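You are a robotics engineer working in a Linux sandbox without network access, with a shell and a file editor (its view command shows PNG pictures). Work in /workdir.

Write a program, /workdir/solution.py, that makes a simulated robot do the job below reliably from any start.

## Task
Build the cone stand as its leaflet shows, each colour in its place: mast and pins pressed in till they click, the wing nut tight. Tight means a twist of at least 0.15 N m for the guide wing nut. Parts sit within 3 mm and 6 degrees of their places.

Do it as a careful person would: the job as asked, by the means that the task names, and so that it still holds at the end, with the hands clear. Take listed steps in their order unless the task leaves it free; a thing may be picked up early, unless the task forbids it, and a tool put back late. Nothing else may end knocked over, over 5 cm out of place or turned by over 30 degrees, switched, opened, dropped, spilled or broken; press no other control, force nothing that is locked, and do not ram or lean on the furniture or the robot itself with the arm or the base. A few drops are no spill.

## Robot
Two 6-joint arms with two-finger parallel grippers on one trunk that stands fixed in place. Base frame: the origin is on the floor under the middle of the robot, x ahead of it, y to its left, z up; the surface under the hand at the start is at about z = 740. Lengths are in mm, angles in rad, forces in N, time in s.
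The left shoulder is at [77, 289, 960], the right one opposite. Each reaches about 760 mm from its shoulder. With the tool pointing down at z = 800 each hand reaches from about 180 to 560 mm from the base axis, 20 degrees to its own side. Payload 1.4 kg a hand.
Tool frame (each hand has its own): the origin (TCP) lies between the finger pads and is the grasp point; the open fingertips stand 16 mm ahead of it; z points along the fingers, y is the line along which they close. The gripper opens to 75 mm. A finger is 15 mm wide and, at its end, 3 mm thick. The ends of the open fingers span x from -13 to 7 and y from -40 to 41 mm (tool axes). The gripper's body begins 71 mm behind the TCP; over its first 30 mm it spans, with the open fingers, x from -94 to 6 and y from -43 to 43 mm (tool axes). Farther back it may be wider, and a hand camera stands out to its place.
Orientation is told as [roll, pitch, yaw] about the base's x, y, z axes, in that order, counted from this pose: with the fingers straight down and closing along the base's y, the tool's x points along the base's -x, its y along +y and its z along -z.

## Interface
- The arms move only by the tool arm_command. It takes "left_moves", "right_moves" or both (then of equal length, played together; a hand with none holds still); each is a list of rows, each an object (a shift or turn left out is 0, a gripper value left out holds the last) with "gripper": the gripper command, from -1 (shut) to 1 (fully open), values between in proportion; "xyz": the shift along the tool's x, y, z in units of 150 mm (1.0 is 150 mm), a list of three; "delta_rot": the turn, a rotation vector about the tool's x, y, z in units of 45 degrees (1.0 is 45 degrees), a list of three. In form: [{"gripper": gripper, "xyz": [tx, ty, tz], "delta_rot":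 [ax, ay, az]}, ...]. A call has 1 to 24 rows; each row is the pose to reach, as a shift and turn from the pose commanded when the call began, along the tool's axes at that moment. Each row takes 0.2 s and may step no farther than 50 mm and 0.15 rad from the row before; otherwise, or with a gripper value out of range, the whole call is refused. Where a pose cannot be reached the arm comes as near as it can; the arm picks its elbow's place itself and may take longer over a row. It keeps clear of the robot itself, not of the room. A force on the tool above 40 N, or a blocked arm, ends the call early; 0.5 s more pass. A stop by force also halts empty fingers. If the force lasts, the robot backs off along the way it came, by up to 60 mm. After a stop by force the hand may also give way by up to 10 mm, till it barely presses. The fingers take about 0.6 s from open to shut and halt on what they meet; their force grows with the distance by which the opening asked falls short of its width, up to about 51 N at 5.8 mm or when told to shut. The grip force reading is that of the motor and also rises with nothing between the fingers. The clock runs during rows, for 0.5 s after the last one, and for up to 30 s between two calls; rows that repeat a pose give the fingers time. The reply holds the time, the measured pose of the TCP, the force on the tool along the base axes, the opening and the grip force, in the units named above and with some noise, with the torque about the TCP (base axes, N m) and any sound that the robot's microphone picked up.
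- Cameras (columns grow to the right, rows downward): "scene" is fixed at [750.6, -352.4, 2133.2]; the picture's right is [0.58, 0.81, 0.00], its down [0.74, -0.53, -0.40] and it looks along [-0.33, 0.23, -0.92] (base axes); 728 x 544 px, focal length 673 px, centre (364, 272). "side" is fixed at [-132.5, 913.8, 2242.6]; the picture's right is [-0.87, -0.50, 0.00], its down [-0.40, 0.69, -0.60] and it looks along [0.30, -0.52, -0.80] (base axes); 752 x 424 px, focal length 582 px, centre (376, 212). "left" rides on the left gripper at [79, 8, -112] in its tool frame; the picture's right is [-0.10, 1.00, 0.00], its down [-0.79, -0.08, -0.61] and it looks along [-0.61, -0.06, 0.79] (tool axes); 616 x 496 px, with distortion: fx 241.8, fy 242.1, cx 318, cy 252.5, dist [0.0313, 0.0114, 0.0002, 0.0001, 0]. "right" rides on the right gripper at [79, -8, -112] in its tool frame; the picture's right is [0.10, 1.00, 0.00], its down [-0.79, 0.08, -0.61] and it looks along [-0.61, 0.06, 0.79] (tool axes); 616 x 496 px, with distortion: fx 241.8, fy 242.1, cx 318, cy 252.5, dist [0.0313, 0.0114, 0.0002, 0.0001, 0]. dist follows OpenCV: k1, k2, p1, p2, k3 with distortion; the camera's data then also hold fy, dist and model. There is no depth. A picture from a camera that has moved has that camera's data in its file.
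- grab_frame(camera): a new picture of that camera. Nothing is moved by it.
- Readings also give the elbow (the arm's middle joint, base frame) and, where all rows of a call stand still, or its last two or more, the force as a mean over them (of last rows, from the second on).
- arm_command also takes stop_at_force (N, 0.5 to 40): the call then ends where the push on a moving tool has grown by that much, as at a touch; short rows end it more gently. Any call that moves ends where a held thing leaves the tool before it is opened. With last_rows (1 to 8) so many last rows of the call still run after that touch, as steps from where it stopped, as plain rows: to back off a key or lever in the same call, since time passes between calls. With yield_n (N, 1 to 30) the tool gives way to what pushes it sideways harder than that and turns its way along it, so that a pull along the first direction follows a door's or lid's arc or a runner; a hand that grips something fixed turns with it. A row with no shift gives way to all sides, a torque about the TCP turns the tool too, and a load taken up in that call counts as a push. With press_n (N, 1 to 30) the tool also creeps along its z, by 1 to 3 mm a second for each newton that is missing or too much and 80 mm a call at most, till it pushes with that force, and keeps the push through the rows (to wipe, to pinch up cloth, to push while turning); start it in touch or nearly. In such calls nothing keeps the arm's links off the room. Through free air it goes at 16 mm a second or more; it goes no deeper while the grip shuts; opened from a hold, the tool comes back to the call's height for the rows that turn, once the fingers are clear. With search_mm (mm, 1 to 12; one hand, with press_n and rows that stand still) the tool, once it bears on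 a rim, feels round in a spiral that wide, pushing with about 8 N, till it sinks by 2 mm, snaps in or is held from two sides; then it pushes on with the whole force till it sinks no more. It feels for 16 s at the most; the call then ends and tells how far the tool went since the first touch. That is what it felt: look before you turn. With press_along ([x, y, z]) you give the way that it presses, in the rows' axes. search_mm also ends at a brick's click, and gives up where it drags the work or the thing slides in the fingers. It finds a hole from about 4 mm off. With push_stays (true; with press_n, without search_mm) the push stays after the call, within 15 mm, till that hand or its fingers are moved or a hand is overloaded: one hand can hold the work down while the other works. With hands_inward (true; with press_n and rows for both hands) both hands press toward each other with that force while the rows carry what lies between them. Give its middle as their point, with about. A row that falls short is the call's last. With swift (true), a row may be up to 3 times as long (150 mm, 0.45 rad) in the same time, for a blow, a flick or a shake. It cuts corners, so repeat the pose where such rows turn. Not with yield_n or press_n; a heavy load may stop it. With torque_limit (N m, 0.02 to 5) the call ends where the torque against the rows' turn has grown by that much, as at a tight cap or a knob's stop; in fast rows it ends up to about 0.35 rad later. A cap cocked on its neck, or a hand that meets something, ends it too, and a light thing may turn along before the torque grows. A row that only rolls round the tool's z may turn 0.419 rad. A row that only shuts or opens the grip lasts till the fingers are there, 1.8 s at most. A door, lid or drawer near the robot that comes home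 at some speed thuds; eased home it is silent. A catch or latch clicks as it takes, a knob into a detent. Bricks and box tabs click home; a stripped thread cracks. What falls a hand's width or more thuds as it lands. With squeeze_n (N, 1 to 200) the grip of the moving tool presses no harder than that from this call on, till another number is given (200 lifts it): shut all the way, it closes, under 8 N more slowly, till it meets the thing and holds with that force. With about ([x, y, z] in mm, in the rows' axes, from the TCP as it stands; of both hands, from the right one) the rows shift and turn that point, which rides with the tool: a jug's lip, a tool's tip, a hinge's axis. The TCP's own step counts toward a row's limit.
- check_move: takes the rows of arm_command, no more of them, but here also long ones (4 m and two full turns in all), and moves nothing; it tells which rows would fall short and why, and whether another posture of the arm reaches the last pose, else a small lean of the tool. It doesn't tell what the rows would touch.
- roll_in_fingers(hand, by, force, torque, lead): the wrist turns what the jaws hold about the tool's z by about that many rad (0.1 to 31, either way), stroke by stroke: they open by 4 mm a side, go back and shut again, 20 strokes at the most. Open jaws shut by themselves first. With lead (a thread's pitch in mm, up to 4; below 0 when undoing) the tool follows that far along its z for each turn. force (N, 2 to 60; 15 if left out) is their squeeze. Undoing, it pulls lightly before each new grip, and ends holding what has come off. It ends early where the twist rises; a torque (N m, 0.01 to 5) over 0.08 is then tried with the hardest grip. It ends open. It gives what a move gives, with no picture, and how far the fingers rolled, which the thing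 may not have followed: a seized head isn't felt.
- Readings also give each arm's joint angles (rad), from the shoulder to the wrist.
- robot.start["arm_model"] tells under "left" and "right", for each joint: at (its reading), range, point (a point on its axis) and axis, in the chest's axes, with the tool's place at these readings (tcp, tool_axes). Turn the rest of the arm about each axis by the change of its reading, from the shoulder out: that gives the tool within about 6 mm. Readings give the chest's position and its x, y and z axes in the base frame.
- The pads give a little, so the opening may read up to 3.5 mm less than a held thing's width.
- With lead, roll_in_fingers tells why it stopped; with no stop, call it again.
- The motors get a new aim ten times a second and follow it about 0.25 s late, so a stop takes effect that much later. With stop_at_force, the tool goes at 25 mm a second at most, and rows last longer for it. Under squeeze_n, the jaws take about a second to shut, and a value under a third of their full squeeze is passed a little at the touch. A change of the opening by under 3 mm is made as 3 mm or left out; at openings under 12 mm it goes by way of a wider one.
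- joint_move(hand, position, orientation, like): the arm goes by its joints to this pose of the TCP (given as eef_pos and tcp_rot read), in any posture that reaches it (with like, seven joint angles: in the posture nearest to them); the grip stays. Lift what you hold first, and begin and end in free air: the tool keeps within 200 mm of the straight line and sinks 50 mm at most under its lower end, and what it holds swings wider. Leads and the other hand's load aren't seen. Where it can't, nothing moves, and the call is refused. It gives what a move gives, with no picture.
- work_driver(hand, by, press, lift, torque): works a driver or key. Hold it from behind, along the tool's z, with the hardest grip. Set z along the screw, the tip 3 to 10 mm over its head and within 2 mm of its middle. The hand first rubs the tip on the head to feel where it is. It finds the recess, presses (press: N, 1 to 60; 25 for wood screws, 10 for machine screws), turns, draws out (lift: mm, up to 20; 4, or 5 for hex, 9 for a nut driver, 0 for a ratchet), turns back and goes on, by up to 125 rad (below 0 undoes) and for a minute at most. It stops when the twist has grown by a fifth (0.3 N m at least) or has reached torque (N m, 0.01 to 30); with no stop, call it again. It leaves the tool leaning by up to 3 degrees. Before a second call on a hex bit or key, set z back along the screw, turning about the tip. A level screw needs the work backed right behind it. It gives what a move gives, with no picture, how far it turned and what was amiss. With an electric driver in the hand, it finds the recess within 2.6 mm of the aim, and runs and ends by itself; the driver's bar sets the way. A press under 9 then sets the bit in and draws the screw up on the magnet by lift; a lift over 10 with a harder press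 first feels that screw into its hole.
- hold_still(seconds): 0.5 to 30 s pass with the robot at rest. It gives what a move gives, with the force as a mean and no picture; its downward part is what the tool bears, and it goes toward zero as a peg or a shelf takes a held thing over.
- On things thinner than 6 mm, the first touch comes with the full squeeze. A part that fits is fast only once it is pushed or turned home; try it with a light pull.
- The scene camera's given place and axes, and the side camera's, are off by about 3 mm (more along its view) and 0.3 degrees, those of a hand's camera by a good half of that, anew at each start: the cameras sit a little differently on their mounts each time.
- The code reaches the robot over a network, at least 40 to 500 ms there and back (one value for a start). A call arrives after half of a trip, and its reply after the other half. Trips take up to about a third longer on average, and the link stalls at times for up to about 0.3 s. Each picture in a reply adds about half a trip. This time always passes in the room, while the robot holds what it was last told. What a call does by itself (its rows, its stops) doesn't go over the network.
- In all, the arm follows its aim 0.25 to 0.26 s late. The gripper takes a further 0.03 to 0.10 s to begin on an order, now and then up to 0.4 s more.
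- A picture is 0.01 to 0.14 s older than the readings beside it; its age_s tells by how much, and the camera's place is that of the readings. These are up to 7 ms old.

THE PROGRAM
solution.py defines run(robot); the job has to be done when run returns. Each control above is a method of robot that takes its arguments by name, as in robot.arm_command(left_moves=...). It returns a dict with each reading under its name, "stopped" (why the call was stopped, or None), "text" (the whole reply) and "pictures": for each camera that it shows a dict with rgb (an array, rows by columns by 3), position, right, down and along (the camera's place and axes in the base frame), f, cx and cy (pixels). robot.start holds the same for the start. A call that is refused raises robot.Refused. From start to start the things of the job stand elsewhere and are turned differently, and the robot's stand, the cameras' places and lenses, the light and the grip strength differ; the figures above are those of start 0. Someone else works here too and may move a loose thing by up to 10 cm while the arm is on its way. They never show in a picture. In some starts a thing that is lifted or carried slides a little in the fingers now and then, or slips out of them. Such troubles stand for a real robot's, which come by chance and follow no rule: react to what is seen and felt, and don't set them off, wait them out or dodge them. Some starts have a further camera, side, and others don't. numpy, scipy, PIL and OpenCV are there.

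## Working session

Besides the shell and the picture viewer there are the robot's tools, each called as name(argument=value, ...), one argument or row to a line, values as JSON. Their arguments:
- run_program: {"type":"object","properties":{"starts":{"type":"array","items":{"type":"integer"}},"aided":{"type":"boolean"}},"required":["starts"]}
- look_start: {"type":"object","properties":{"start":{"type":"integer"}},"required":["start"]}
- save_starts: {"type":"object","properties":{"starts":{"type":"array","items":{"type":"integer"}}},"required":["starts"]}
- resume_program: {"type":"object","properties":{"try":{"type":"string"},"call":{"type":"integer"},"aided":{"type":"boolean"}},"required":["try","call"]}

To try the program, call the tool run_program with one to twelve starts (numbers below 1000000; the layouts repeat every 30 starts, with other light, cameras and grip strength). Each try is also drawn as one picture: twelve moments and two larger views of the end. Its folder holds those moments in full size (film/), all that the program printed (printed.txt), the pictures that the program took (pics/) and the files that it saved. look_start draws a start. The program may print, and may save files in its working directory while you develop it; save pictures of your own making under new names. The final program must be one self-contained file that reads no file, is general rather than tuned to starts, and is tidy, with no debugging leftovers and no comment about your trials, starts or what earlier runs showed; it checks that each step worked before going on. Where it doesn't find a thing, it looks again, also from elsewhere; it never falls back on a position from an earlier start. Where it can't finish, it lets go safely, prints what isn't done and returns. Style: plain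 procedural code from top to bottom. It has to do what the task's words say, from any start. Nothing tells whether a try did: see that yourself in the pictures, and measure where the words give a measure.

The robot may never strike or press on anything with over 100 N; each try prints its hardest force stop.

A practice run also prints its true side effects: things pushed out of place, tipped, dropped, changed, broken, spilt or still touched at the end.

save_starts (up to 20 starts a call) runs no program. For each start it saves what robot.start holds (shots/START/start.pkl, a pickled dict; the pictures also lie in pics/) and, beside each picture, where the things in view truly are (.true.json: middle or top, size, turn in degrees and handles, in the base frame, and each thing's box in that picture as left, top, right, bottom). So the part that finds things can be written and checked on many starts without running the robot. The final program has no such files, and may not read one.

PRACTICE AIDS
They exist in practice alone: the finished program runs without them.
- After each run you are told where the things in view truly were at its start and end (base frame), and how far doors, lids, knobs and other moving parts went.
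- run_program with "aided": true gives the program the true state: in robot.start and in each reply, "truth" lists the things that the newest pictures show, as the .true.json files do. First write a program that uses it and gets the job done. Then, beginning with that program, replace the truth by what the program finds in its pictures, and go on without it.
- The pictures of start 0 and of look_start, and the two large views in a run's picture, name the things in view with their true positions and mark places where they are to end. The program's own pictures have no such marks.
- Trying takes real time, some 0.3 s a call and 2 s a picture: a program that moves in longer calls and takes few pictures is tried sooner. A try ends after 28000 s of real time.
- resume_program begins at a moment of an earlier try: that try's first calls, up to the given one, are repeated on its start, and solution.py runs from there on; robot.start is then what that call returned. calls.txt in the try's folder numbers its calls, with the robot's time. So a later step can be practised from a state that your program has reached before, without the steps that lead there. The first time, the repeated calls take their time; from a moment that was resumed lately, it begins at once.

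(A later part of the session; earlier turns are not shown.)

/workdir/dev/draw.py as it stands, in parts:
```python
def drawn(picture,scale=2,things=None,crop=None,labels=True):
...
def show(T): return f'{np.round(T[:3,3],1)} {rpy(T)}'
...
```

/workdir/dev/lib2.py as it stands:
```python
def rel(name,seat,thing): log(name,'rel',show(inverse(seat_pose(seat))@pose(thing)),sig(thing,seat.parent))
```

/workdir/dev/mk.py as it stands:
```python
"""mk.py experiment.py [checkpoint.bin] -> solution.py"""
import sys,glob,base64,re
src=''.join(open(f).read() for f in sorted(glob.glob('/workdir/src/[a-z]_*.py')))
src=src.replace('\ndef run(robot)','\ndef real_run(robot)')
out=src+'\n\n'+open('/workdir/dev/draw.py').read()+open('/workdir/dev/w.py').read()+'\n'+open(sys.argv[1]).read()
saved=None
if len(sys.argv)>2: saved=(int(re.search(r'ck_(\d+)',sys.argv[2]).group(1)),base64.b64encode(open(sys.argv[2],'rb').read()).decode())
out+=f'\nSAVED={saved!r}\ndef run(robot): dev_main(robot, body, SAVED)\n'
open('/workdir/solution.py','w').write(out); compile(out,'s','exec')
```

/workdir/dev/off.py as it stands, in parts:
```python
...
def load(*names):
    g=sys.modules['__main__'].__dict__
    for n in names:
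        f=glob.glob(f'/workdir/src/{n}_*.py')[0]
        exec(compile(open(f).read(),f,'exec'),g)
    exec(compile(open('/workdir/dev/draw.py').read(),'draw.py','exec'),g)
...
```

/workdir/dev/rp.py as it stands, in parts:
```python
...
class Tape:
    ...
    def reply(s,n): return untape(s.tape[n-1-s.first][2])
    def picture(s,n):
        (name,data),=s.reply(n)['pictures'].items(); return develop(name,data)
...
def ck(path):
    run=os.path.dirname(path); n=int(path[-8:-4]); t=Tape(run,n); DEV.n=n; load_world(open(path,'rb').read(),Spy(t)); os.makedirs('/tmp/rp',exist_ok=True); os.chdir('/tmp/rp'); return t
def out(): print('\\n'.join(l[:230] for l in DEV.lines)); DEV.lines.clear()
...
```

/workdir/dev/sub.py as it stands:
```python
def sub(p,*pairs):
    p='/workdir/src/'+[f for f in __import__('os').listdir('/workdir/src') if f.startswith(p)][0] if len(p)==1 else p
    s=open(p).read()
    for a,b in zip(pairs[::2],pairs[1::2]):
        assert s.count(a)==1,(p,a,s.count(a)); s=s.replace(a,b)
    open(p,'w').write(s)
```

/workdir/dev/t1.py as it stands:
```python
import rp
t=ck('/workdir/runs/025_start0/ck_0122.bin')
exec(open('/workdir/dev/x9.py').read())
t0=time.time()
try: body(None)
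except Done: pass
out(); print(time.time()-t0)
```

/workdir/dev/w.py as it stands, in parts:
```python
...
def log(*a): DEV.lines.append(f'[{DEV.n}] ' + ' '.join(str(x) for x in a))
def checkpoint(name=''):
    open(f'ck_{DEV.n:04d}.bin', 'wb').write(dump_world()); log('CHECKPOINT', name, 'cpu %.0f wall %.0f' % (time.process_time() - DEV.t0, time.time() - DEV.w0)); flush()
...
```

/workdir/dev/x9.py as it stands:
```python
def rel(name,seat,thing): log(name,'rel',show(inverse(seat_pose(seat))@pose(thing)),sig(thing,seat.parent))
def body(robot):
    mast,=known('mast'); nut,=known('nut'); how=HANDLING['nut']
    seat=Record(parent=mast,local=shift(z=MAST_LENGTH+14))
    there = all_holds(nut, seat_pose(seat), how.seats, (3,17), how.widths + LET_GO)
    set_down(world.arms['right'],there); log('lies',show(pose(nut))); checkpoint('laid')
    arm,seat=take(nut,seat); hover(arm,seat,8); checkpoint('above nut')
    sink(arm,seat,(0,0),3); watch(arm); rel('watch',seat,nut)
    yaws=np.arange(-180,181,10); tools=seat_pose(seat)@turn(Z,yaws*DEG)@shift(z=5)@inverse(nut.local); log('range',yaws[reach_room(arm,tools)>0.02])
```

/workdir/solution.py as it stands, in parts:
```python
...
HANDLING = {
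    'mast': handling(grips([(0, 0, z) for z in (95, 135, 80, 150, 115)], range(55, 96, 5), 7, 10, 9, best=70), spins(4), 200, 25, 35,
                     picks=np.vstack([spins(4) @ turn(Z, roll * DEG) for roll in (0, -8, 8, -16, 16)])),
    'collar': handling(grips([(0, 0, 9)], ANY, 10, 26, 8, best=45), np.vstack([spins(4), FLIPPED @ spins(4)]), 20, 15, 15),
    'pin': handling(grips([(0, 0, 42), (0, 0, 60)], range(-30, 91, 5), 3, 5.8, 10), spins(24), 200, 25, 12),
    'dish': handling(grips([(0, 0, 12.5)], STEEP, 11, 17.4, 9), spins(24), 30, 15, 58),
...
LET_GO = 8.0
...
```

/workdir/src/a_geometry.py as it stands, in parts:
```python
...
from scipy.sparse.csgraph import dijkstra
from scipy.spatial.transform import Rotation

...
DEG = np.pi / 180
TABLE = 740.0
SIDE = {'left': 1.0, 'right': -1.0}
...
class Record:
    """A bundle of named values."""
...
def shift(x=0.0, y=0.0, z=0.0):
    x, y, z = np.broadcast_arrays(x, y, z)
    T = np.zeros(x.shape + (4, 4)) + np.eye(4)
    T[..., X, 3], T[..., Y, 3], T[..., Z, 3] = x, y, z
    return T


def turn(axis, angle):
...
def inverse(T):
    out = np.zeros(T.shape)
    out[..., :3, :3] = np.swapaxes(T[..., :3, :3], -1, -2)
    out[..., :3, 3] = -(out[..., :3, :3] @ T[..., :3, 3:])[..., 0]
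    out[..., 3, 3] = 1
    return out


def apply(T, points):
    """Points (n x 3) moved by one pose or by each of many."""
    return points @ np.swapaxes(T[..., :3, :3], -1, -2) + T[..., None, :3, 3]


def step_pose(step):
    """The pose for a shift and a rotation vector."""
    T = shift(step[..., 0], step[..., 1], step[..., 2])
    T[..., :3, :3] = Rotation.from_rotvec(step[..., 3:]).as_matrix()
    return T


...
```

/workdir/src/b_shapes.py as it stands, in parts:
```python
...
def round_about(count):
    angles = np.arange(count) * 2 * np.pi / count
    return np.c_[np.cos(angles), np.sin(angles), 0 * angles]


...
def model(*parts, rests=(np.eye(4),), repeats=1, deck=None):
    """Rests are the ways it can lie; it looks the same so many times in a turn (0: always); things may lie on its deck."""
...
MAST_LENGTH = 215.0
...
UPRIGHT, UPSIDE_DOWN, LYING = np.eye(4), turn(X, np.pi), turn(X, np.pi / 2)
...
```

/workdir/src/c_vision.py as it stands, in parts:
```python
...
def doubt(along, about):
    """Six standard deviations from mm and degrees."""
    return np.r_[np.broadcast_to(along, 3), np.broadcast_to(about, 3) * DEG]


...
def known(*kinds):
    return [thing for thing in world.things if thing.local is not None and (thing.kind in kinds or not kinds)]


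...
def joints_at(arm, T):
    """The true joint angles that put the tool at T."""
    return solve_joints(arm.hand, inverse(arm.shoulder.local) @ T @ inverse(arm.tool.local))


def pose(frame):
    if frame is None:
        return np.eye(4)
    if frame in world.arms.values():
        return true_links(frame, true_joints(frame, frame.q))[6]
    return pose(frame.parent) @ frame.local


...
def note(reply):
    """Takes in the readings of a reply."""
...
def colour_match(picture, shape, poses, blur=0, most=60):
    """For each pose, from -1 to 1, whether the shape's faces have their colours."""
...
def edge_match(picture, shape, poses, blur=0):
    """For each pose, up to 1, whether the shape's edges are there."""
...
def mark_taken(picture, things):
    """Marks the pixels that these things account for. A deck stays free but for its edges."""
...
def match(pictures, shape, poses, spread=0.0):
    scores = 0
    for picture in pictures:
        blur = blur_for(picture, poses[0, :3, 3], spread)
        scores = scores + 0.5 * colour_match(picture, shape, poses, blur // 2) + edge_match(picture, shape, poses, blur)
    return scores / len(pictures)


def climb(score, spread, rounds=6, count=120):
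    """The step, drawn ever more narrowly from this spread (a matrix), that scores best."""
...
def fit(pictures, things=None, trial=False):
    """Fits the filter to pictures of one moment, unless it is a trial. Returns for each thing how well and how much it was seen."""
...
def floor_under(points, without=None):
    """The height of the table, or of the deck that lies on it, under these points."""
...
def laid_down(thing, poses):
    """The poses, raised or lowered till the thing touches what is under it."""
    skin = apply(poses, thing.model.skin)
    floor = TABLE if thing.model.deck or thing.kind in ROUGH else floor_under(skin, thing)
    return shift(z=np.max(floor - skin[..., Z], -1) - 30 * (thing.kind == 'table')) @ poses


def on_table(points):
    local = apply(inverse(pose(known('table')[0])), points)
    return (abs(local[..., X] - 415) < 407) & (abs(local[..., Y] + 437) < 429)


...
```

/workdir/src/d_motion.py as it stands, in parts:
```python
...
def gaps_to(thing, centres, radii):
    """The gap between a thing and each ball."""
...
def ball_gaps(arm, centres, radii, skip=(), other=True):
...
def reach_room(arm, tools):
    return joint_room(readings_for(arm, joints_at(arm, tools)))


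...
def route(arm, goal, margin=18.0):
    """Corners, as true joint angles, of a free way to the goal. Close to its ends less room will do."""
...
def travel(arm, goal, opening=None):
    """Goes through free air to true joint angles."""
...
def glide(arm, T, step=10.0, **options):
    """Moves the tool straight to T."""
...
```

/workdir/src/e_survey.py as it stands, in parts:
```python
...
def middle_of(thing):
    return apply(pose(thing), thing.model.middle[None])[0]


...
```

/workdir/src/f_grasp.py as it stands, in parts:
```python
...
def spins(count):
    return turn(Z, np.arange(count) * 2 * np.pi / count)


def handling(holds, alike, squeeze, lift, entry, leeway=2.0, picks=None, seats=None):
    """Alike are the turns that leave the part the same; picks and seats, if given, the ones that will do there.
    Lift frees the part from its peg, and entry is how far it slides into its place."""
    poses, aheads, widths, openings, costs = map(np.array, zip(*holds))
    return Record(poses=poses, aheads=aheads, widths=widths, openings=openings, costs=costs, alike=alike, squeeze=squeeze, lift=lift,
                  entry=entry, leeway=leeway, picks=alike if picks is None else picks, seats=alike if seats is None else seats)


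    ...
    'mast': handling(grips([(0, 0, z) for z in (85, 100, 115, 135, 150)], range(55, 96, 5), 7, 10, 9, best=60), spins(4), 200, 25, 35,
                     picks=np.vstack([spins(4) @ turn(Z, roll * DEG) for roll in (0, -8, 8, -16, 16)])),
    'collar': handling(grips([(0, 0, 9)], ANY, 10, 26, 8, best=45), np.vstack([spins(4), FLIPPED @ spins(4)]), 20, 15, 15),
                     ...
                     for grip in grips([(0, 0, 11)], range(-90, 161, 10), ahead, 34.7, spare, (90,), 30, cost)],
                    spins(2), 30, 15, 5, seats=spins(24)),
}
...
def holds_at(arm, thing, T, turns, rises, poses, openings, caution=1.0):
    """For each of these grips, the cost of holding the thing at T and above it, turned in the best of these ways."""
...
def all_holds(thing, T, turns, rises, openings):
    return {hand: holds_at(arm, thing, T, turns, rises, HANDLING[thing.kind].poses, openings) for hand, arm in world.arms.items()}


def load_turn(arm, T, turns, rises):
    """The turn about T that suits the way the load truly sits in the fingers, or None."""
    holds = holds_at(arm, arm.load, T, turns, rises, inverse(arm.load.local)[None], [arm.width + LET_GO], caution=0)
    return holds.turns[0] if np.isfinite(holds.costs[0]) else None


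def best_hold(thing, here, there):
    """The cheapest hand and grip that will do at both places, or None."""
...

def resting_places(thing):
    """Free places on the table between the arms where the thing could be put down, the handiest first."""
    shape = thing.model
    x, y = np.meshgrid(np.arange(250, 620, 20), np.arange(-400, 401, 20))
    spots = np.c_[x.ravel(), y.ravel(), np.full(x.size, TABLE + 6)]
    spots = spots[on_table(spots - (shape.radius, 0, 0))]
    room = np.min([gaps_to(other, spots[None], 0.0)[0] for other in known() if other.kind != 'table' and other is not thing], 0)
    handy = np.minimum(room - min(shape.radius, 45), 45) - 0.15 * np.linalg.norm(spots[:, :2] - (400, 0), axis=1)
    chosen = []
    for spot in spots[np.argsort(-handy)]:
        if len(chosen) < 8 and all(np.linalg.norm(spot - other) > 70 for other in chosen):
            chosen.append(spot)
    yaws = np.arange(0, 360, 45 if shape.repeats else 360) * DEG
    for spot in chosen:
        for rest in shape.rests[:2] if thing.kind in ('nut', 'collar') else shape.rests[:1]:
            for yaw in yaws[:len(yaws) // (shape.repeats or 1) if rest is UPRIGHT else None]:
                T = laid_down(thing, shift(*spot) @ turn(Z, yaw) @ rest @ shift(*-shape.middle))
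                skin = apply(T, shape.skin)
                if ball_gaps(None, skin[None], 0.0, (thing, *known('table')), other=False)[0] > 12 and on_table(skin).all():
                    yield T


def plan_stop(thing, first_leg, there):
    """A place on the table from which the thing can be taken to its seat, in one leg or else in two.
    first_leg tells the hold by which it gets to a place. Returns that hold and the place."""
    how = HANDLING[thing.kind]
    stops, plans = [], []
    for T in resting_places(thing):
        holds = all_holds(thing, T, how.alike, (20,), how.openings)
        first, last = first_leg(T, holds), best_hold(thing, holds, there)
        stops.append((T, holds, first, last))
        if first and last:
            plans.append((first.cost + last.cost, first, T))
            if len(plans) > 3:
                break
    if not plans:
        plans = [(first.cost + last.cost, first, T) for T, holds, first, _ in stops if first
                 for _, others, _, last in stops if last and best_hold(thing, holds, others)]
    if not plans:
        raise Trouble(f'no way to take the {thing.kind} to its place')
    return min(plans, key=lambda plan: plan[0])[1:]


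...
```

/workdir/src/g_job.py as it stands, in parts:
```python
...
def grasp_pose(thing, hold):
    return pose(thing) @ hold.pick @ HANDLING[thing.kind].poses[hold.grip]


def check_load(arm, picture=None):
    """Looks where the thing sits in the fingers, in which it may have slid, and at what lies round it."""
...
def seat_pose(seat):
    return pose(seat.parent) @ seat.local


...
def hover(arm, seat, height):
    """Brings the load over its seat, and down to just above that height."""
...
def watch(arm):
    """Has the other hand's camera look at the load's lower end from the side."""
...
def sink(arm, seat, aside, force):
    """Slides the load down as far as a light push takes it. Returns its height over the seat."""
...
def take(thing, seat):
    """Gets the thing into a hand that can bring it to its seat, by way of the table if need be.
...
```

```bash
cd /workdir/dev && cat > e1.py <<'E'
from sub import sub
sub('f','''def load_turn(arm, T, turns, rises):
    """The turn about T that suits the way the load truly sits in the fingers, or None."""
    holds = holds_at(arm, arm.load, T, turns, rises, inverse(arm.load.local)[None], [arm.width + LET_GO], caution=0)
    return holds.turns[0] if np.isfinite(holds.costs[0]) else None
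''','''def present_hold(arm, T, turns, rises, caution):
    """The cost of bringing the load to T as it truly sits in the fingers, and the turn that suits best, or None."""
    holds = holds_at(arm, arm.load, T, turns, rises, inverse(arm.load.local)[None], [arm.width + LET_GO], caution)
    return Record(cost=holds.costs[0], turn=holds.turns[0]) if np.isfinite(holds.costs[0]) else None
''','(room > 0.03 * caution)','(room > 0.01 + 0.03 * caution)')
sub('g','''
    def first_leg(T, _):
        turned = load_turn(arm, T, HANDLING[thing.kind].alike, (20,))
        return None if turned is None else Record(cost=0, turned=turned)

    leg, T = plan_stop(thing, first_leg, there)
    place = Record(parent=None, local=T @ leg.turned)
''','''    hold, T = plan_stop(thing, lambda T, _: present_hold(arm, T, HANDLING[thing.kind].alike, (25,), 0.5), there)
    place = Record(parent=None, local=T @ hold.turn)
''','''        turned = load_turn(hold.arm, seat_pose(seat), how.seats, rises)
        if turned is not None:
            return hold.arm, Record(parent=seat.parent, local=seat.local @ turned)
''','''        onward = present_hold(hold.arm, seat_pose(seat), how.seats, rises, 0)
        if onward:
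            return hold.arm, Record(parent=seat.parent, local=seat.local @ onward.turn)
''','height + 20)))','height + 12)))','(how.entry / 2, how.entry + 12)','(how.entry / 2, how.entry + 13)')
sub('f',"all_holds(thing, T, how.alike, (20,), how.openings)","all_holds(thing, T, how.alike, (25,), how.openings)")
sub('d','''    for _ in range(3):
        corners = route(arm, goal)
        if corners is None:''','''    for _ in range(3):
        corners = None if np.isnan(goal).any() else route(arm, goal)
        if corners is None:''')
E
python3 e1.py; OMP_NUM_THREADS=1 python3 t1.py && python3 mk.py x9.py ../runs/025_start0/ck_0122.bin
```

```text
tape ends/diverges at 123 arm_command
[122] STOP [303.5  46.5 747.1] [ -90.    0. -135.]
4.5103771686553955
```

```bash
cd /workdir && tail -c 600 solution.py | cut -c1-200 && grep -n "def body" -A8 solution.py | cut -c1-200 && ls runs | tail -3
```

```text
1IA643S7RQ0qqUEDNXhODd5SgyFqME0NWHDOcOOlBkupgTSVUercFKhxNWqgSw3MqYEjNfCmBmF44ERmsvPz9KeqfJIUSPKkQtK1QDKrA64W6mc3+xRXonRw8nKiuLHjn6FpV7iJUm/mlBHd5Gbj/tRJsJsOHg8ks/jhyorenhQyn1egp0/ohrnbDTY+rg7u+CIimcfG
def run(robot): dev_main(robot, body, SAVED)
1884:def body(robot):
1885-    mast,=known('mast'); nut,=known('nut'); how=HANDLING['nut']
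1886-    seat=Record(parent=mast,local=shift(z=MAST_LENGTH+14))
1887-    there = all_holds(nut, seat_pose(seat), how.seats, (3,17), how.widths + LET_GO)
1888-    set_down(world.arms['right'],there); log('lies',show(pose(nut))); checkpoint('laid')
1889-    arm,seat=take(nut,seat); hover(arm,seat,8); checkpoint('above nut')
1890-    sink(arm,seat,(0,0),3); watch(arm); rel('watch',seat,nut)
1891-    yaws=np.arange(-180,181,10); tools=seat_pose(seat)@turn(Z,yaws*DEG)@shift(z=5)@inverse(nut.local); log('range',yaws[reach_room(arm,tools)>0.02])
1892-
023_start0
024_start0
025_start0
```

resume_program(
  try="025_start0",
  call=122,
)

```text
start 0: the program ran to its end; ended at 291 s after 13 calls; force stops 0; side effects: none; picture: runs/026_start0/film.png
truly, at the start (base frame, mm): stand base middle [431.0, -78.0, 762.0], turned -87.0 degrees; cone dish middle [235.0, 117.0, 748.0], turned 106.0 degrees; felt pad middle [313.0, -329.0, 760.0], turned 175.0 degrees; cone holder middle [568.0, -363.0, 765.0], turned -36.0 degrees; topstitch cone middle [370.0, 242.0, 798.0], turned -61.0 degrees; cone dish middle [352.0, 139.0, 748.0], turned -178.0 degrees; felt pad middle [307.0, -401.0, 760.0], turned 175.0 degrees; cone holder middle [205.0, -298.0, 773.0], turned -157.0 degrees; topstitch cone middle [570.0, 265.0, 798.0], turned -121.0 degrees; cone dish middle [471.0, 130.0, 748.0], turned 180.0 degrees; felt pad middle [300.0, -472.0, 760.0], turned 175.0 degrees; cone holder middle [201.0, -472.0, 773.0], turned 108.0 degrees; topstitch cone middle [231.0, 228.0, 798.0], turned 128.0 degrees; mast collar middle [264.0, -235.0, 747.0], turned -93.0 degrees; thread guide middle [289.0, -95.0, 758.0], turned -90.0 degrees; brass washer middle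 [227.0, -393.0, 758.0], turned 175.0 degrees
truly, at the end (base frame, mm): stand base middle [431.0, -78.0, 762.0], turned -87.0 degrees; cone dish middle [235.0, 117.0, 748.0], turned 106.0 degrees; felt pad middle [313.0, -329.0, 760.0], turned 175.0 degrees; cone holder middle [568.0, -363.0, 765.0], turned -36.0 degrees; topstitch cone middle [370.0, 242.0, 798.0], turned -61.0 degrees; cone dish middle [352.0, 139.0, 748.0], turned -178.0 degrees; felt pad middle [307.0, -401.0, 760.0], turned 175.0 degrees; cone holder middle [205.0, -298.0, 773.0], turned -157.0 degrees; topstitch cone middle [570.0, 265.0, 798.0], turned -121.0 degrees; cone dish middle [471.0, 130.0, 748.0], turned 180.0 degrees; felt pad middle [300.0, -472.0, 760.0], turned 175.0 degrees; cone holder middle [201.0, -472.0, 773.0], turned 108.0 degrees; topstitch cone middle [231.0, 228.0, 798.0], turned 128.0 degrees; mast collar middle [264.0, -235.0, 747.0], turned -93.0 degrees; thread guide middle [440.0, -77.0, 970.0], turned -87.0 degrees; brass washer middle [475.0, -76.0, 981.0], turned -87.0 degrees
main
    body(spy)
    ~~~~^^^^^
  File "solution.py", line 1889, in body
    arm,seat=take(nut,seat); hover(arm,seat,8); checkpoint('above nut')
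             ~~~~^^^^^^^^^^
  File "solution.py", line 1786, in take
    hold = plan_pick(thing, there)
  File "solution.py", line 1615, in plan_pick
    return best_hold(thing, here, there) or plan_stop(thing, lambda T, holds: best_hold(thing, here, holds), there)[0]
                                            ~~~~~~~~~^^^^^^^^^^^^^^^^^^^^^^^^^^^^^^^^^^^^^^^^^^^^^^^^^^^^^^^^^^^^^^
  File "solution.py", line 1607, in plan_stop
    raise Trouble(f'no way to take the {thing.kind} to its place')
<run_path>.Trouble: no way to take the nut to its place
```

```bash
cd /workdir && cat runs/026_start0/log.txt | cut -c1-220 | head -50; ls runs/026_start0
```

```text
[122] STOP [303.5  46.5 747.1] [ -90.    0. -135.]
[123]     r 19  t 270.8 [396.4, -122.0, 1073.2] F [1.2, -0.9, -0.6] M [0.1, -0.08, -0.04] w 34.6 27.2
[124]     r 19  t 275.4 [220.0, -31.7, 1033.3] F [0.5, -2.7, -1.0] M [0.1, 0.0, 0.13] w 34.6 27.1
[125]     r 18  t 279.8 [312.1, 39.9, 766.3] F [-0.7, -0.4, -0.2] M [-0.07, -0.03, 0.01] w 34.6 26.6
[126]   fit right nut:0.77/104
[126] in hand [-0.8  0.3  1.6] [0.1 1.4 0.1] [0.16 0.53 0.62 0.98 0.67 0.54]
[126] rel [ 0.3 -0.3 14.2] [-0.2  0.1 -0.4] [1.27 0.52 1.76 0.98 0.7  0.55]
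[126]       off [ 2.74 -3.16  0.34]
[127]     r 2  t 281.5 [309.0, 46.0, 766.3] F [-0.6, -2.6, 1.7] M [0.0, 0.05, 0.0] w 34.6 27.1
[127]       off [1.29 1.85 0.19]
[128]   fit right nut:0.73/103
[128] in hand [-0.9  0.3  1.7] [0.2 1.7 0. ] [0.15 0.53 0.64 0.93 0.64 0.52]
[128] rel [-1.8 -0.   9.9] [-0.3 -0.1  0.2] [1.27 0.52 1.77 0.92 0.67 0.52]
[128]       off [ 4.01 -1.44  0.02]
[129]     r 2  t 283.1 [304.6, 45.9, 765.8] F [-2.1, -4.9, 1.3] M [0.04, 0.06, 0.0] w 34.6 27.0
[129]       off [-0.38 -1.51 -0.48]
[130]     r 2  t 284.2 [305.0, 48.0, 765.7] F [2.5, 2.7, -0.2] M [-0.03, 0.06, 0.04] w 34.6 27.7
[130]       off [ 0.02  0.42 -0.83]
[131]     r 4  t 285.7 [296.0, 53.4, 766.3] F [-1.2, -3.0, 0.4] M [0.1, 0.02, 0.06] w 34.6 26.9
[131]    sink [ 1.87  0.17 -4.38] [-0.   0.1 -0. ]
[132]     r 3  t 287.1 [296.4, 53.7, 766.6] F [1.4, 2.5, -1.4] M [0.02, 0.03, -0.04] w 34.6 26.8
[133]     r 1  t 288.2 [295.7, 52.8, 765.6] F [2.7, 3.6, -0.2] M [-0.01, -0.02, -0.03] w 42.6 0.0
[134]     r 7  t 290.3 [284.8, 62.4, 803.2] F [1.1, 0.2, -1.7] M [0.03, -0.04, 0.03] w 42.6 0.1
[135]   fit right nut:0.58/107
[135] lies [300.8  48.  749.1] [109.7  11.6  49.6]
[135] CHECKPOINT laid cpu 6 wall 75
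[135] Traceback (most recent call last):
  File "solution.py", line 1874, in dev_main
    body(spy)
    ~~~~^^^^^
  File "solution.py", line 1889, in body
    arm,seat=take(nut,seat); hover(arm,seat,8); checkpoint('above nut')
             ~~~~^^^^^^^^^^
  File "solution.py", line 1786, in take
    hold = plan_pick(thing, there)
  File "solution.py", line 1615, in plan_pick
    return best_hold(thing, here, there) or plan_stop(thing, lambda T, holds: best_hold(thing, here, holds), there)[0]
                                            ~~~~~~~~~^^^^^^^^^^^^^^^^^^^^^^^^^^^^^^^^^^^^^^^^^^^^^^^^^^^^^^^^^^^^^^
  File "solution.py", line 1607, in plan_stop
    raise Trouble(f'no way to take the {thing.kind} to its place')
<run_path>.Trouble: no way to take the nut to its place

[135] CHECKPOINT end cpu 8 wall 78
calls.txt
ck_0135.bin
film
film.png
log.txt
o0126_right.jpg
o0128_right.jpg
o0135_right.jpg
pics
printed.txt
solution.py
tape.pkl
```

```bash
cd /workdir && python3 - <<'E'
import cv2,glob
f=sorted(glob.glob('runs/026_start0/pics/*_right.png'))[-1]; print(f)
a=cv2.imread(f); b=cv2.imread('runs/026_start0/o0135_right.jpg')
a=cv2.resize(a[130:250,260:400],None,fx=4.5,fy=4.5,interpolation=cv2.INTER_CUBIC); b=cv2.resize(b[195:375,390:600],None,fx=3,fy=3)
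import numpy as np
cv2.imwrite('/tmp/a.png',np.hstack([a,b]))
E
```

```text
runs/026_start0/pics/174_right.png
```

View /tmp/a.png

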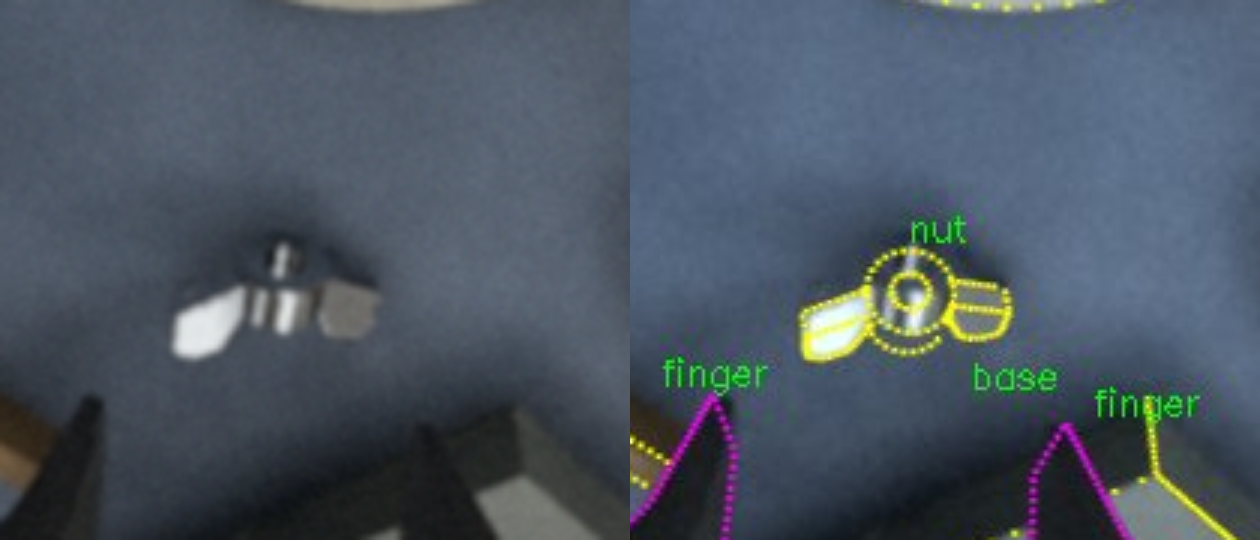

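```bash
cd /workdir/dev && cat > t1.py <<'E'
import rp
t=ck('/workdir/runs/026_start0/ck_0135.bin')
mast,=known('mast'); nut,=known('nut'); how=HANDLING['nut']
seat=Record(parent=mast,local=shift(z=MAST_LENGTH+14))
there = all_holds(nut, seat_pose(seat), how.seats, (3,18), how.widths + LET_GO)
P=np.arange(-90,161,10)
def pr(n,h):
    for hand in SIDE: print(n,hand,[P[np.isfinite(r)].tolist() for r in h[hand].costs.reshape(3,-1)])
pr('there',there)
pr('here',all_holds(nut,pose(nut),how.picks,(15,),how.openings))
for tilt,roll in((90,0),(115,0),(90,12)):
    T=laid_down(nut,shift(303,47,0)@turn(Z,48*DEG)@turn(X,tilt*DEG)@turn(Z,roll*DEG)); pr(f'{tilt} {roll}',all_holds(nut,T,how.picks,(15,),how.openings))
E
OMP_NUM_THREADS=1 python3 t1.py
```

```text
there left [[-60, 40, 50, 60, 70, 80, 90, 100], [-60, 40, 50, 60, 70, 80, 90, 100], [-60, 40, 50, 60, 70, 80, 90, 100]]
there right [[-80, -70, -60, -50, -40, -30, -20, 20, 30, 40, 50, 60, 70, 80, 90], [-80, -70, -60, -50, -40, -30, -20, 20, 30, 40, 50, 60, 70, 80, 90], [-80, -70, -60, -50, -40, -30, -20, 20, 30, 40, 50, 60, 70, 80, 90]]
here left [[], [], []]
here right [[], [], []]
90 0 left [[120], [120], [120]]
90 0 right [[-90, -80, 110], [-90, -80, 110], [-90, -80, 110]]
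115 0 left [[], [140, 150], [140, 150]]
115 0 right [[], [130, 140], [130, 140]]
90 12 left [[], [], []]
90 12 right [[], [], []]
```

```bash
cd /workdir/dev && cat > e1.py <<'E'
from sub import sub
s=open('/workdir/src/f_grasp.py').read()
a=s.index('def resting_places'); b=s.index('def plan_stop')
s=s[:a]+'''def resting_places(thing):
    """Places on the table where the thing could be put down, those with the most room for a hand first."""
    shape = thing.model
    x, y = np.meshgrid(np.arange(230, 620, 15), np.arange(-480, 481, 15))
    spots = np.c_[x.ravel(), y.ravel(), np.full(x.size, TABLE + 6)]
    spots = spots[on_table(spots - (shape.radius, 0, 0)) & on_table(spots - (0, 30, 0)) & on_table(spots + (0, 30, 0))]
    others = [other for other in known() if other.kind != 'table' and other is not thing]
    skins = np.vstack([apply(pose(other), other.model.skin) for other in others])
    low, high = (np.min([gaps_to(other, spots[None] + (0, 0, z), 0.0)[0] for other in others], 0) for z in (0, 110))
    high = np.minimum(high, cKDTree(skins).query(spots + (0, 0, 220))[0] - 30)
    reach = np.hypot(spots[:, X] - 60, abs(spots[:, Y]) - 300)
    handy = 2 * np.minimum(low - min(shape.radius, 45), 25) + 0.5 * np.minimum(high, 130) - 0.2 * abs(reach - 340)
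    chosen = []
    for spot in spots[np.argsort(-handy)]:
        if len(chosen) < 12 and all(np.linalg.norm(spot - other) > 85 for other in chosen):
            chosen.append(spot)
    yaws = np.arange(0, 360, 45 if shape.repeats else 360) * DEG
    for spot in chosen:
        for rest in shape.rests[1::-1] if thing.kind in ('nut', 'collar') else shape.rests[:1]:
            for yaw in yaws[:len(yaws) // (shape.repeats or 1) if rest is UPRIGHT else None]:
                T = laid_down(thing, shift(*spot) @ turn(Z, yaw) @ rest @ shift(*-shape.middle))
                skin = apply(T, shape.skin)
                if ball_gaps(None, skin[None], 0.0, (thing, *known('table')), other=False)[0] > 12 and on_table(skin).all():
                    yield T


'''+s[b:]
open('/workdir/src/f_grasp.py','w').write(s)
sub('a','from scipy.spatial.transform','from scipy.spatial import cKDTree\nfrom scipy.spatial.transform')
sub('f','''spins(2), 30, 15, 5, seats=spins(24)),''','''spins(2), 30, 15, 5, picks=rolled(spins(2)), seats=spins(24)),''',
'''picks=np.vstack([spins(4) @ turn(Z, roll * DEG) for roll in (0, -8, 8, -16, 16)])),''','''picks=rolled(spins(4))),''',
'''def handling(''','''def rolled(turns):
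    """Shutting fingers roll a part a little till its faces meet them."""
    return np.vstack([turns @ turn(Z, roll * DEG) for roll in (0, -8, 8, -16, 16)])


def handling(''')
sub('g','''    place = Record(parent=None, local=T @ hold.turn)
    log('STOP', show(place.local))
    hover(arm, place, 2)
    sink(arm, place, (0, 0), 2)
''','''    T = T @ hold.turn
    log('STOP', show(T))
    travel(arm, joints_at(arm, shift(z=20) @ T @ inverse(thing.local)))
    check_load(arm)
    for height in (6, -1):
        glide(arm, shift(z=height) @ T @ inverse(thing.local), 4, touching=height < 0)
''')
E
python3 e1.py; cat lib2.py > x9.py && cat >> x9.py <<'E'
def body(robot):
    mast,=known('mast'); nut,=known('nut'); how=HANDLING['nut']
    seat=Record(parent=mast,local=shift(z=MAST_LENGTH+14))
    arm,seat=take(nut,seat); hover(arm,seat,8); checkpoint('above nut')
    sink(arm,seat,(0,0),3); watch(arm); rel('watch',seat,nut)
    yaws=np.arange(-180,181,10); tools=seat_pose(seat)@turn(Z,yaws*DEG)@shift(z=5)@inverse(nut.local); log('range',yaws[reach_room(arm,tools)>0.02])
E
cat > t1.py <<'E'
import rp
t=ck('/workdir/runs/026_start0/ck_0135.bin')
exec(open('/workdir/dev/x9.py').read())
mast,=known('mast'); nut,=known('nut'); how=HANDLING['nut']
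print(np.unique(np.round([T[:2,3] for T in resting_places(nut)],-1),axis=0).tolist()[::4])
there = all_holds(nut, pose(mast)@shift(z=229), how.seats, (3,18), how.widths + LET_GO)
t0=time.time()
here=all_holds(nut,pose(nut),how.picks,(15,),how.openings)
h,T=plan_stop(nut, lambda T, holds: best_hold(nut, here, holds), there); print(h.arm.hand,h.grip,h.cost,show(grasp_pose(nut,h)),show(T),time.time()-t0)
E
OMP_NUM_THREADS=1 python3 t1.py
```

```text
[[250.0, -70.0], [260.0, -60.0], [270.0, -50.0], [280.0, 170.0], [290.0, 30.0], [290.0, 190.0], [300.0, 170.0], [300.0, 270.0], [310.0, 260.0], [320.0, -250.0], [450.0, 260.0], [460.0, 250.0], [470.0, -260.0], [490.0, -170.0], [510.0, -170.0], [520.0, -410.0], [520.0, 190.0], [530.0, -410.0], [530.0, 190.0], [540.0, -410.0], [540.0, 190.0], [610.0, -470.0]]
left 74 2.782004809715687 [305.2  42.7 758.6] [176.3  20.6 133. ] [260.  -50.8 759.1] [90.  0.  0.] 1.4081995487213135
```

```bash
cd /workdir/dev && cat > e1.py <<'E'
from sub import sub
sub('f','''    spots = spots[on_table(spots - (shape.radius, 0, 0)) & on_table(spots - (0, 30, 0)) & on_table(spots + (0, 30, 0))]
''','''    around = spots + 1.5 * min(shape.radius, 45) * round_about(8)[:, None]
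    spots = spots[(on_table(around) & (floor_under(around) == TABLE)).all(0)]
''')
E
python3 e1.py; OMP_NUM_THREADS=1 python3 t1.py && python3 mk.py x9.py ../runs/026_start0/ck_0135.bin
```

```text
[[280.0, 20.0], [280.0, 180.0], [290.0, 40.0], [300.0, 20.0], [300.0, 180.0], [300.0, 280.0], [310.0, 270.0], [330.0, -260.0], [410.0, 170.0], [450.0, 260.0], [460.0, 250.0], [470.0, -260.0], [490.0, -170.0], [510.0, -170.0], [520.0, -410.0], [520.0, 190.0], [530.0, -410.0], [530.0, 190.0], [540.0, -410.0], [540.0, 190.0], [610.0, -470.0]]
left 74 2.8481026773634905 [305.2  42.7 758.6] [176.3  20.6 133. ] [ 313.5 -248.5  747.1] [90.  0. 45.] 1.5836472511291504
```

resume_program(
  try="026_start0",
  call=135,
)

```text
start 0: the program ran to its end; ended at 316 s after 10 calls; force stops 0; side effects: cs nut is still touched; picture: runs/027_start0/film.png
truly, at the start (base frame, mm): stand base middle [431.0, -78.0, 762.0], turned -87.0 degrees; cone dish middle [235.0, 117.0, 748.0], turned 106.0 degrees; felt pad middle [313.0, -329.0, 760.0], turned 175.0 degrees; cone holder middle [568.0, -363.0, 765.0], turned -36.0 degrees; topstitch cone middle [370.0, 242.0, 798.0], turned -61.0 degrees; cone dish middle [352.0, 139.0, 748.0], turned -178.0 degrees; felt pad middle [307.0, -401.0, 760.0], turned 175.0 degrees; cone holder middle [205.0, -298.0, 773.0], turned -157.0 degrees; topstitch cone middle [570.0, 265.0, 798.0], turned -121.0 degrees; cone dish middle [471.0, 130.0, 748.0], turned 180.0 degrees; felt pad middle [300.0, -472.0, 760.0], turned 175.0 degrees; cone holder middle [201.0, -472.0, 773.0], turned 108.0 degrees; topstitch cone middle [231.0, 228.0, 798.0], turned 128.0 degrees; mast collar middle [264.0, -235.0, 747.0], turned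 -93.0 degrees; thread guide middle [289.0, -95.0, 758.0], turned -90.0 degrees; brass washer middle [227.0, -393.0, 758.0], turned 175.0 degrees
truly, at the end (base frame, mm): stand base middle [431.0, -78.0, 762.0], turned -87.0 degrees; cone dish middle [235.0, 117.0, 748.0], turned 106.0 degrees; felt pad middle [313.0, -329.0, 760.0], turned 175.0 degrees; cone holder middle [568.0, -363.0, 765.0], turned -36.0 degrees; topstitch cone middle [370.0, 242.0, 798.0], turned -61.0 degrees; cone dish middle [352.0, 139.0, 748.0], turned -178.0 degrees; felt pad middle [307.0, -401.0, 760.0], turned 175.0 degrees; cone holder middle [205.0, -298.0, 773.0], turned -157.0 degrees; topstitch cone middle [570.0, 265.0, 798.0], turned -121.0 degrees; cone dish middle [471.0, 130.0, 748.0], turned 180.0 degrees; felt pad middle [300.0, -472.0, 760.0], turned 175.0 degrees; cone holder middle [201.0, -472.0, 773.0], turned 108.0 degrees; topstitch cone middle [231.0, 228.0, 798.0], turned 128.0 degrees; mast collar middle [264.0, -235.0, 747.0], turned -93.0 degrees; thread guide middle [440.0, -77.0, 970.0], turned -87.0 degrees; brass washer middle [475.0, -76.0, 981.0], turned -87.0 degrees
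^^^^
  File "solution.py", line 1801, in take
    pick_up(thing, hold)
    ~~~~~~~^^^^^^^^^^^^^
  File "solution.py", line 1675, in pick_up
    glide(arm, shift(z=how.lift) @ pose(arm.tool), 5)
    ~~~~~^^^^^^^^^^^^^^^^^^^^^^^^^^^^^^^^^^^^^^^^^^^^
  File "solution.py", line 1309, in glide
    return play(arm, np.vstack([joints, joints[-1]]), **options)
  File "solution.py", line 1272, in play
    reply = command(arm, np.array(commands), opening, **options)
  File "solution.py", line 1256, in command
    lose_load(arm)
    ~~~~~~~~~^^^^^
  File "solution.py", line 1245, in lose_load
    raise Trouble(f'the {thing.kind} is not in the fingers')
<run_path>.Trouble: the nut is not in the fingers
```

```bash
cd /workdir; cat runs/027_start0/log.txt | cut -c1-220 | head -24; ls runs/027_start0 runs/027_start0/pics; python3 - <<'E'
import cv2,glob,numpy as np
fs=sorted(glob.glob('runs/027_start0/pics/*_left.png')); os=sorted(glob.glob('runs/027_start0/o*_left.jpg'))
rows=[]
for f,o in list(zip(fs[-len(os):],os))[-2:]:
    a=cv2.imread(f); b=cv2.imread(o)
    rows.append(np.hstack([cv2.resize(a[150:270,240:400],None,fx=3.75,fy=3.75,interpolation=cv2.INTER_CUBIC),cv2.resize(b[225:405,360:600],None,fx=2.5,fy=2.5)]))
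cv2.imwrite('/tmp/a.png',np.vstack(rows))
E
```

```text
[135] PLAN nut left 74 2.8 [305.2  42.7 758.6] [176.3  20.6 133. ]
[136]     r 15  t 296.5 [214.6, 39.2, 970.2] F [0.7, 4.2, 1.0] M [-0.05, -0.04, -0.1] w 42.6 0.0
[137]     r 14  t 300.1 [196.9, -66.0, 1147.0] F [-0.1, 1.8, 2.2] M [-0.01, 0.02, 0.0] w 42.6 0.0
[138]     r 14  t 303.6 [312.7, -396.6, 1145.3] F [-0.5, 1.5, -2.3] M [0.03, 0.0, -0.03] w 42.6 0.1
[139]     l 20  t 308.4 [290.4, 59.0, 796.2] F [-0.3, -0.9, 2.4] M [0.06, 0.01, 0.06] w 40.6 0.0
[140]   fit left nut:0.65/110
[140] moved [ 0.7  0.6 -0. ] [ 0.7 -0.2  0.5] [0.31 0.71 1.47 1.57 1.58 1.01]
[141]     l 4  t 310.6 [300.4, 56.2, 769.0] F [-2.6, 2.7, 1.4] M [0.1, 0.0, 0.01] w 40.6 0.1
[142]   fit left nut:0.60/114
[142] moved [ 1.   0.8 -0.6] [ 1.7 -0.6  0.8] [0.23 0.57 1.3  1.25 1.26 0.78]
[143]     l 3  t 312.4 [305.1, 52.9, 760.4] F [-2.8, 2.1, 1.5] M [0.07, -0.01, 0.04] w 40.6 0.0
[143]       off [-0.67  0.65  1.49]
[143] off [ 0.3  0.  -1.7] [-0.   0.4  0.1]
[144]     l 1 {'squeeze_n': 30} t 314.3 [308.6, 49.0, 762.4] F [-0.9, 0.7, 1.4] M [0.03, 0.02, 0.04] w 10.9 27.3
[145]     l 5  t 316.0 [308.3, 49.3, 775.8] F [-1.8, -0.3, -2.3] M [-0.05, -0.04, 0.03] w 10.9 27.3
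[145] Traceback (most recent call last):
  File "solution.py", line 1887, in dev_main
    body(spy)
    ~~~~^^^^^
  File "solution.py", line 1900, in body
    arm,seat=take(nut,seat); hover(arm,seat,8); checkpoint('above nut')
             ~~~~^^^^^^^^^^
  File "solution.py", line 1801, in take
    pick_up(thing, hold)
runs/027_start0:
calls.txt
ck_0145.bin
film
film.png
log.txt
o0140_left.jpg
o0142_left.jpg
pics
printed.txt
solution.py
tape.pkl

runs/027_start0/pics:
176_right.json
176_right.png
182_left.json
182_left.png
184_left.json
184_left.png
```

View /tmp/a.png

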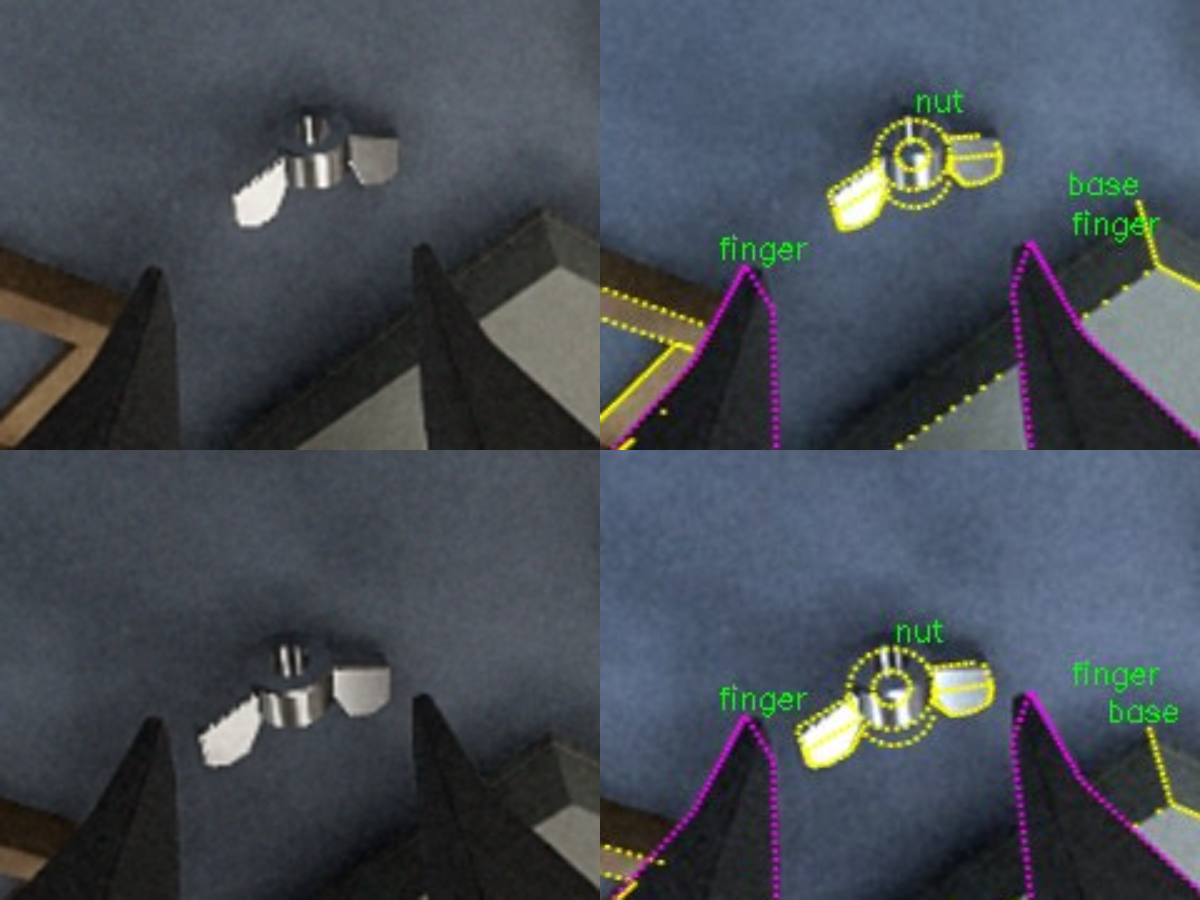

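```bash
cd /workdir/dev && cat > t2.py <<'E'
import rp
# collect nut pictures with camera poses into a cache
def replay(ckp,run,ns):
    ck(ckp); t=Tape(run); out=[]
    for n in range(t.first+1,max(ns)+1):
        name,k,rep=t.tape[n-1-t.first]
        if name!='grab_frame': note(t.reply(n))
        elif n in ns:
            p=t.picture(n); aim=[x for x in known() if x.kind!='nut']; fit([p],aim); out.append(p)
    return out
ps=replay('/workdir/runs/026_start0/ck_0135.bin','/workdir/runs/027_start0',[140,142])
nut,=known('nut'); shape=nut.model; c=middle_of(nut)
for p in ps: mark_taken(p,())
res=[]
t0=time.time()
for tilt,roll in [(90,r) for r in (-16,-8,0,8,16)]+[(115,0),(0,0),(180,0)]:
    best=[]
    for yaw in range(0,360,10):
        T0=laid_down(nut,shift(*c)@turn(Z,yaw*DEG)@turn(X,tilt*DEG)@turn(Z,roll*DEG)@shift(*-shape.middle))
        x,y=np.meshgrid(np.arange(-12,13,2.),np.arange(-12,13,2.)); P=shift(x.ravel(),y.ravel(),0)@T0
        s=match(ps[1:],shape,P,1.0); best.append((s.max(),P[s.argmax()]))
    for s,T in sorted(best,key=lambda e:-e[0])[:2]:
        M=shift(*apply(T,shape.middle[None])[0])
        f=lambda st:M@step_pose(st)@inverse(M)@T
        st,b=climb(lambda st,sc:match(ps[1:],shape,f(st),1.5*sc),np.diag(doubt((1.5,1.5,0.7),(0,0,5))),8)
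        T=f(st[None])[0]; res.append((b,T,tilt,roll))
print(time.time()-t0)
res.sort(key=lambda e:-e[0]); ims=[]
for b,T,tilt,roll in res[:8]:
    nut.local=T; v=fit(ps[1:],[nut],trial=True)[nut]
    print('%.3f'%b,tilt,roll,show(T),'col %.2f edge %.2f other %.2f q %.2f'%(colour_match(ps[1],shape,T[None])[0],edge_match(ps[1],shape,T[None])[0],match(ps[:1],shape,T[None])[0],v[0]))
    ims.append(drawn(ps[1],6,[nut],labels=False)[190*6:245*6,280*6:355*6])
cv2.imwrite('/tmp/a.png',np.vstack([np.hstack(ims[:3]),np.hstack(ims[3:6])]))
E
OMP_NUM_THREADS=1 python3 t2.py
```

```text
2.934349775314331
0.575 90 -16 [298.   52.8 747.4] [90.  16.  42.1] col 0.50 edge 0.33 other 0.58 q 0.77
0.571 90 -16 [298.1  51.6 746.8] [90. 16. 43.] col 0.50 edge 0.32 other 0.53 q 0.77
0.526 90 -8 [295.7  50.2 747.2] [90.   8.  53.8] col 0.61 edge 0.22 other 0.47 q 0.59
0.511 90 -8 [297.2  51.3 747.2] [90.  8. 52.] col 0.57 edge 0.23 other 0.50 q 0.72
0.505 0 0 [304.   45.1 739.8] [   0.     0.  -106.9] col 0.69 edge 0.16 other 0.40 q 0.55
0.503 0 0 [306.   44.2 740.2] [   0.     0.  -114.3] col 0.63 edge 0.19 other 0.44 q 0.53
0.488 90 8 [316.   43.4 746.9] [ 90.   -8.  -93.6] col 0.68 edge 0.15 other 0.37 q 0.49
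0.484 115 0 [300.4  49.2 749.5] [115.    0.   50.9] col 0.73 edge 0.12 other 0.46 q 0.59
```

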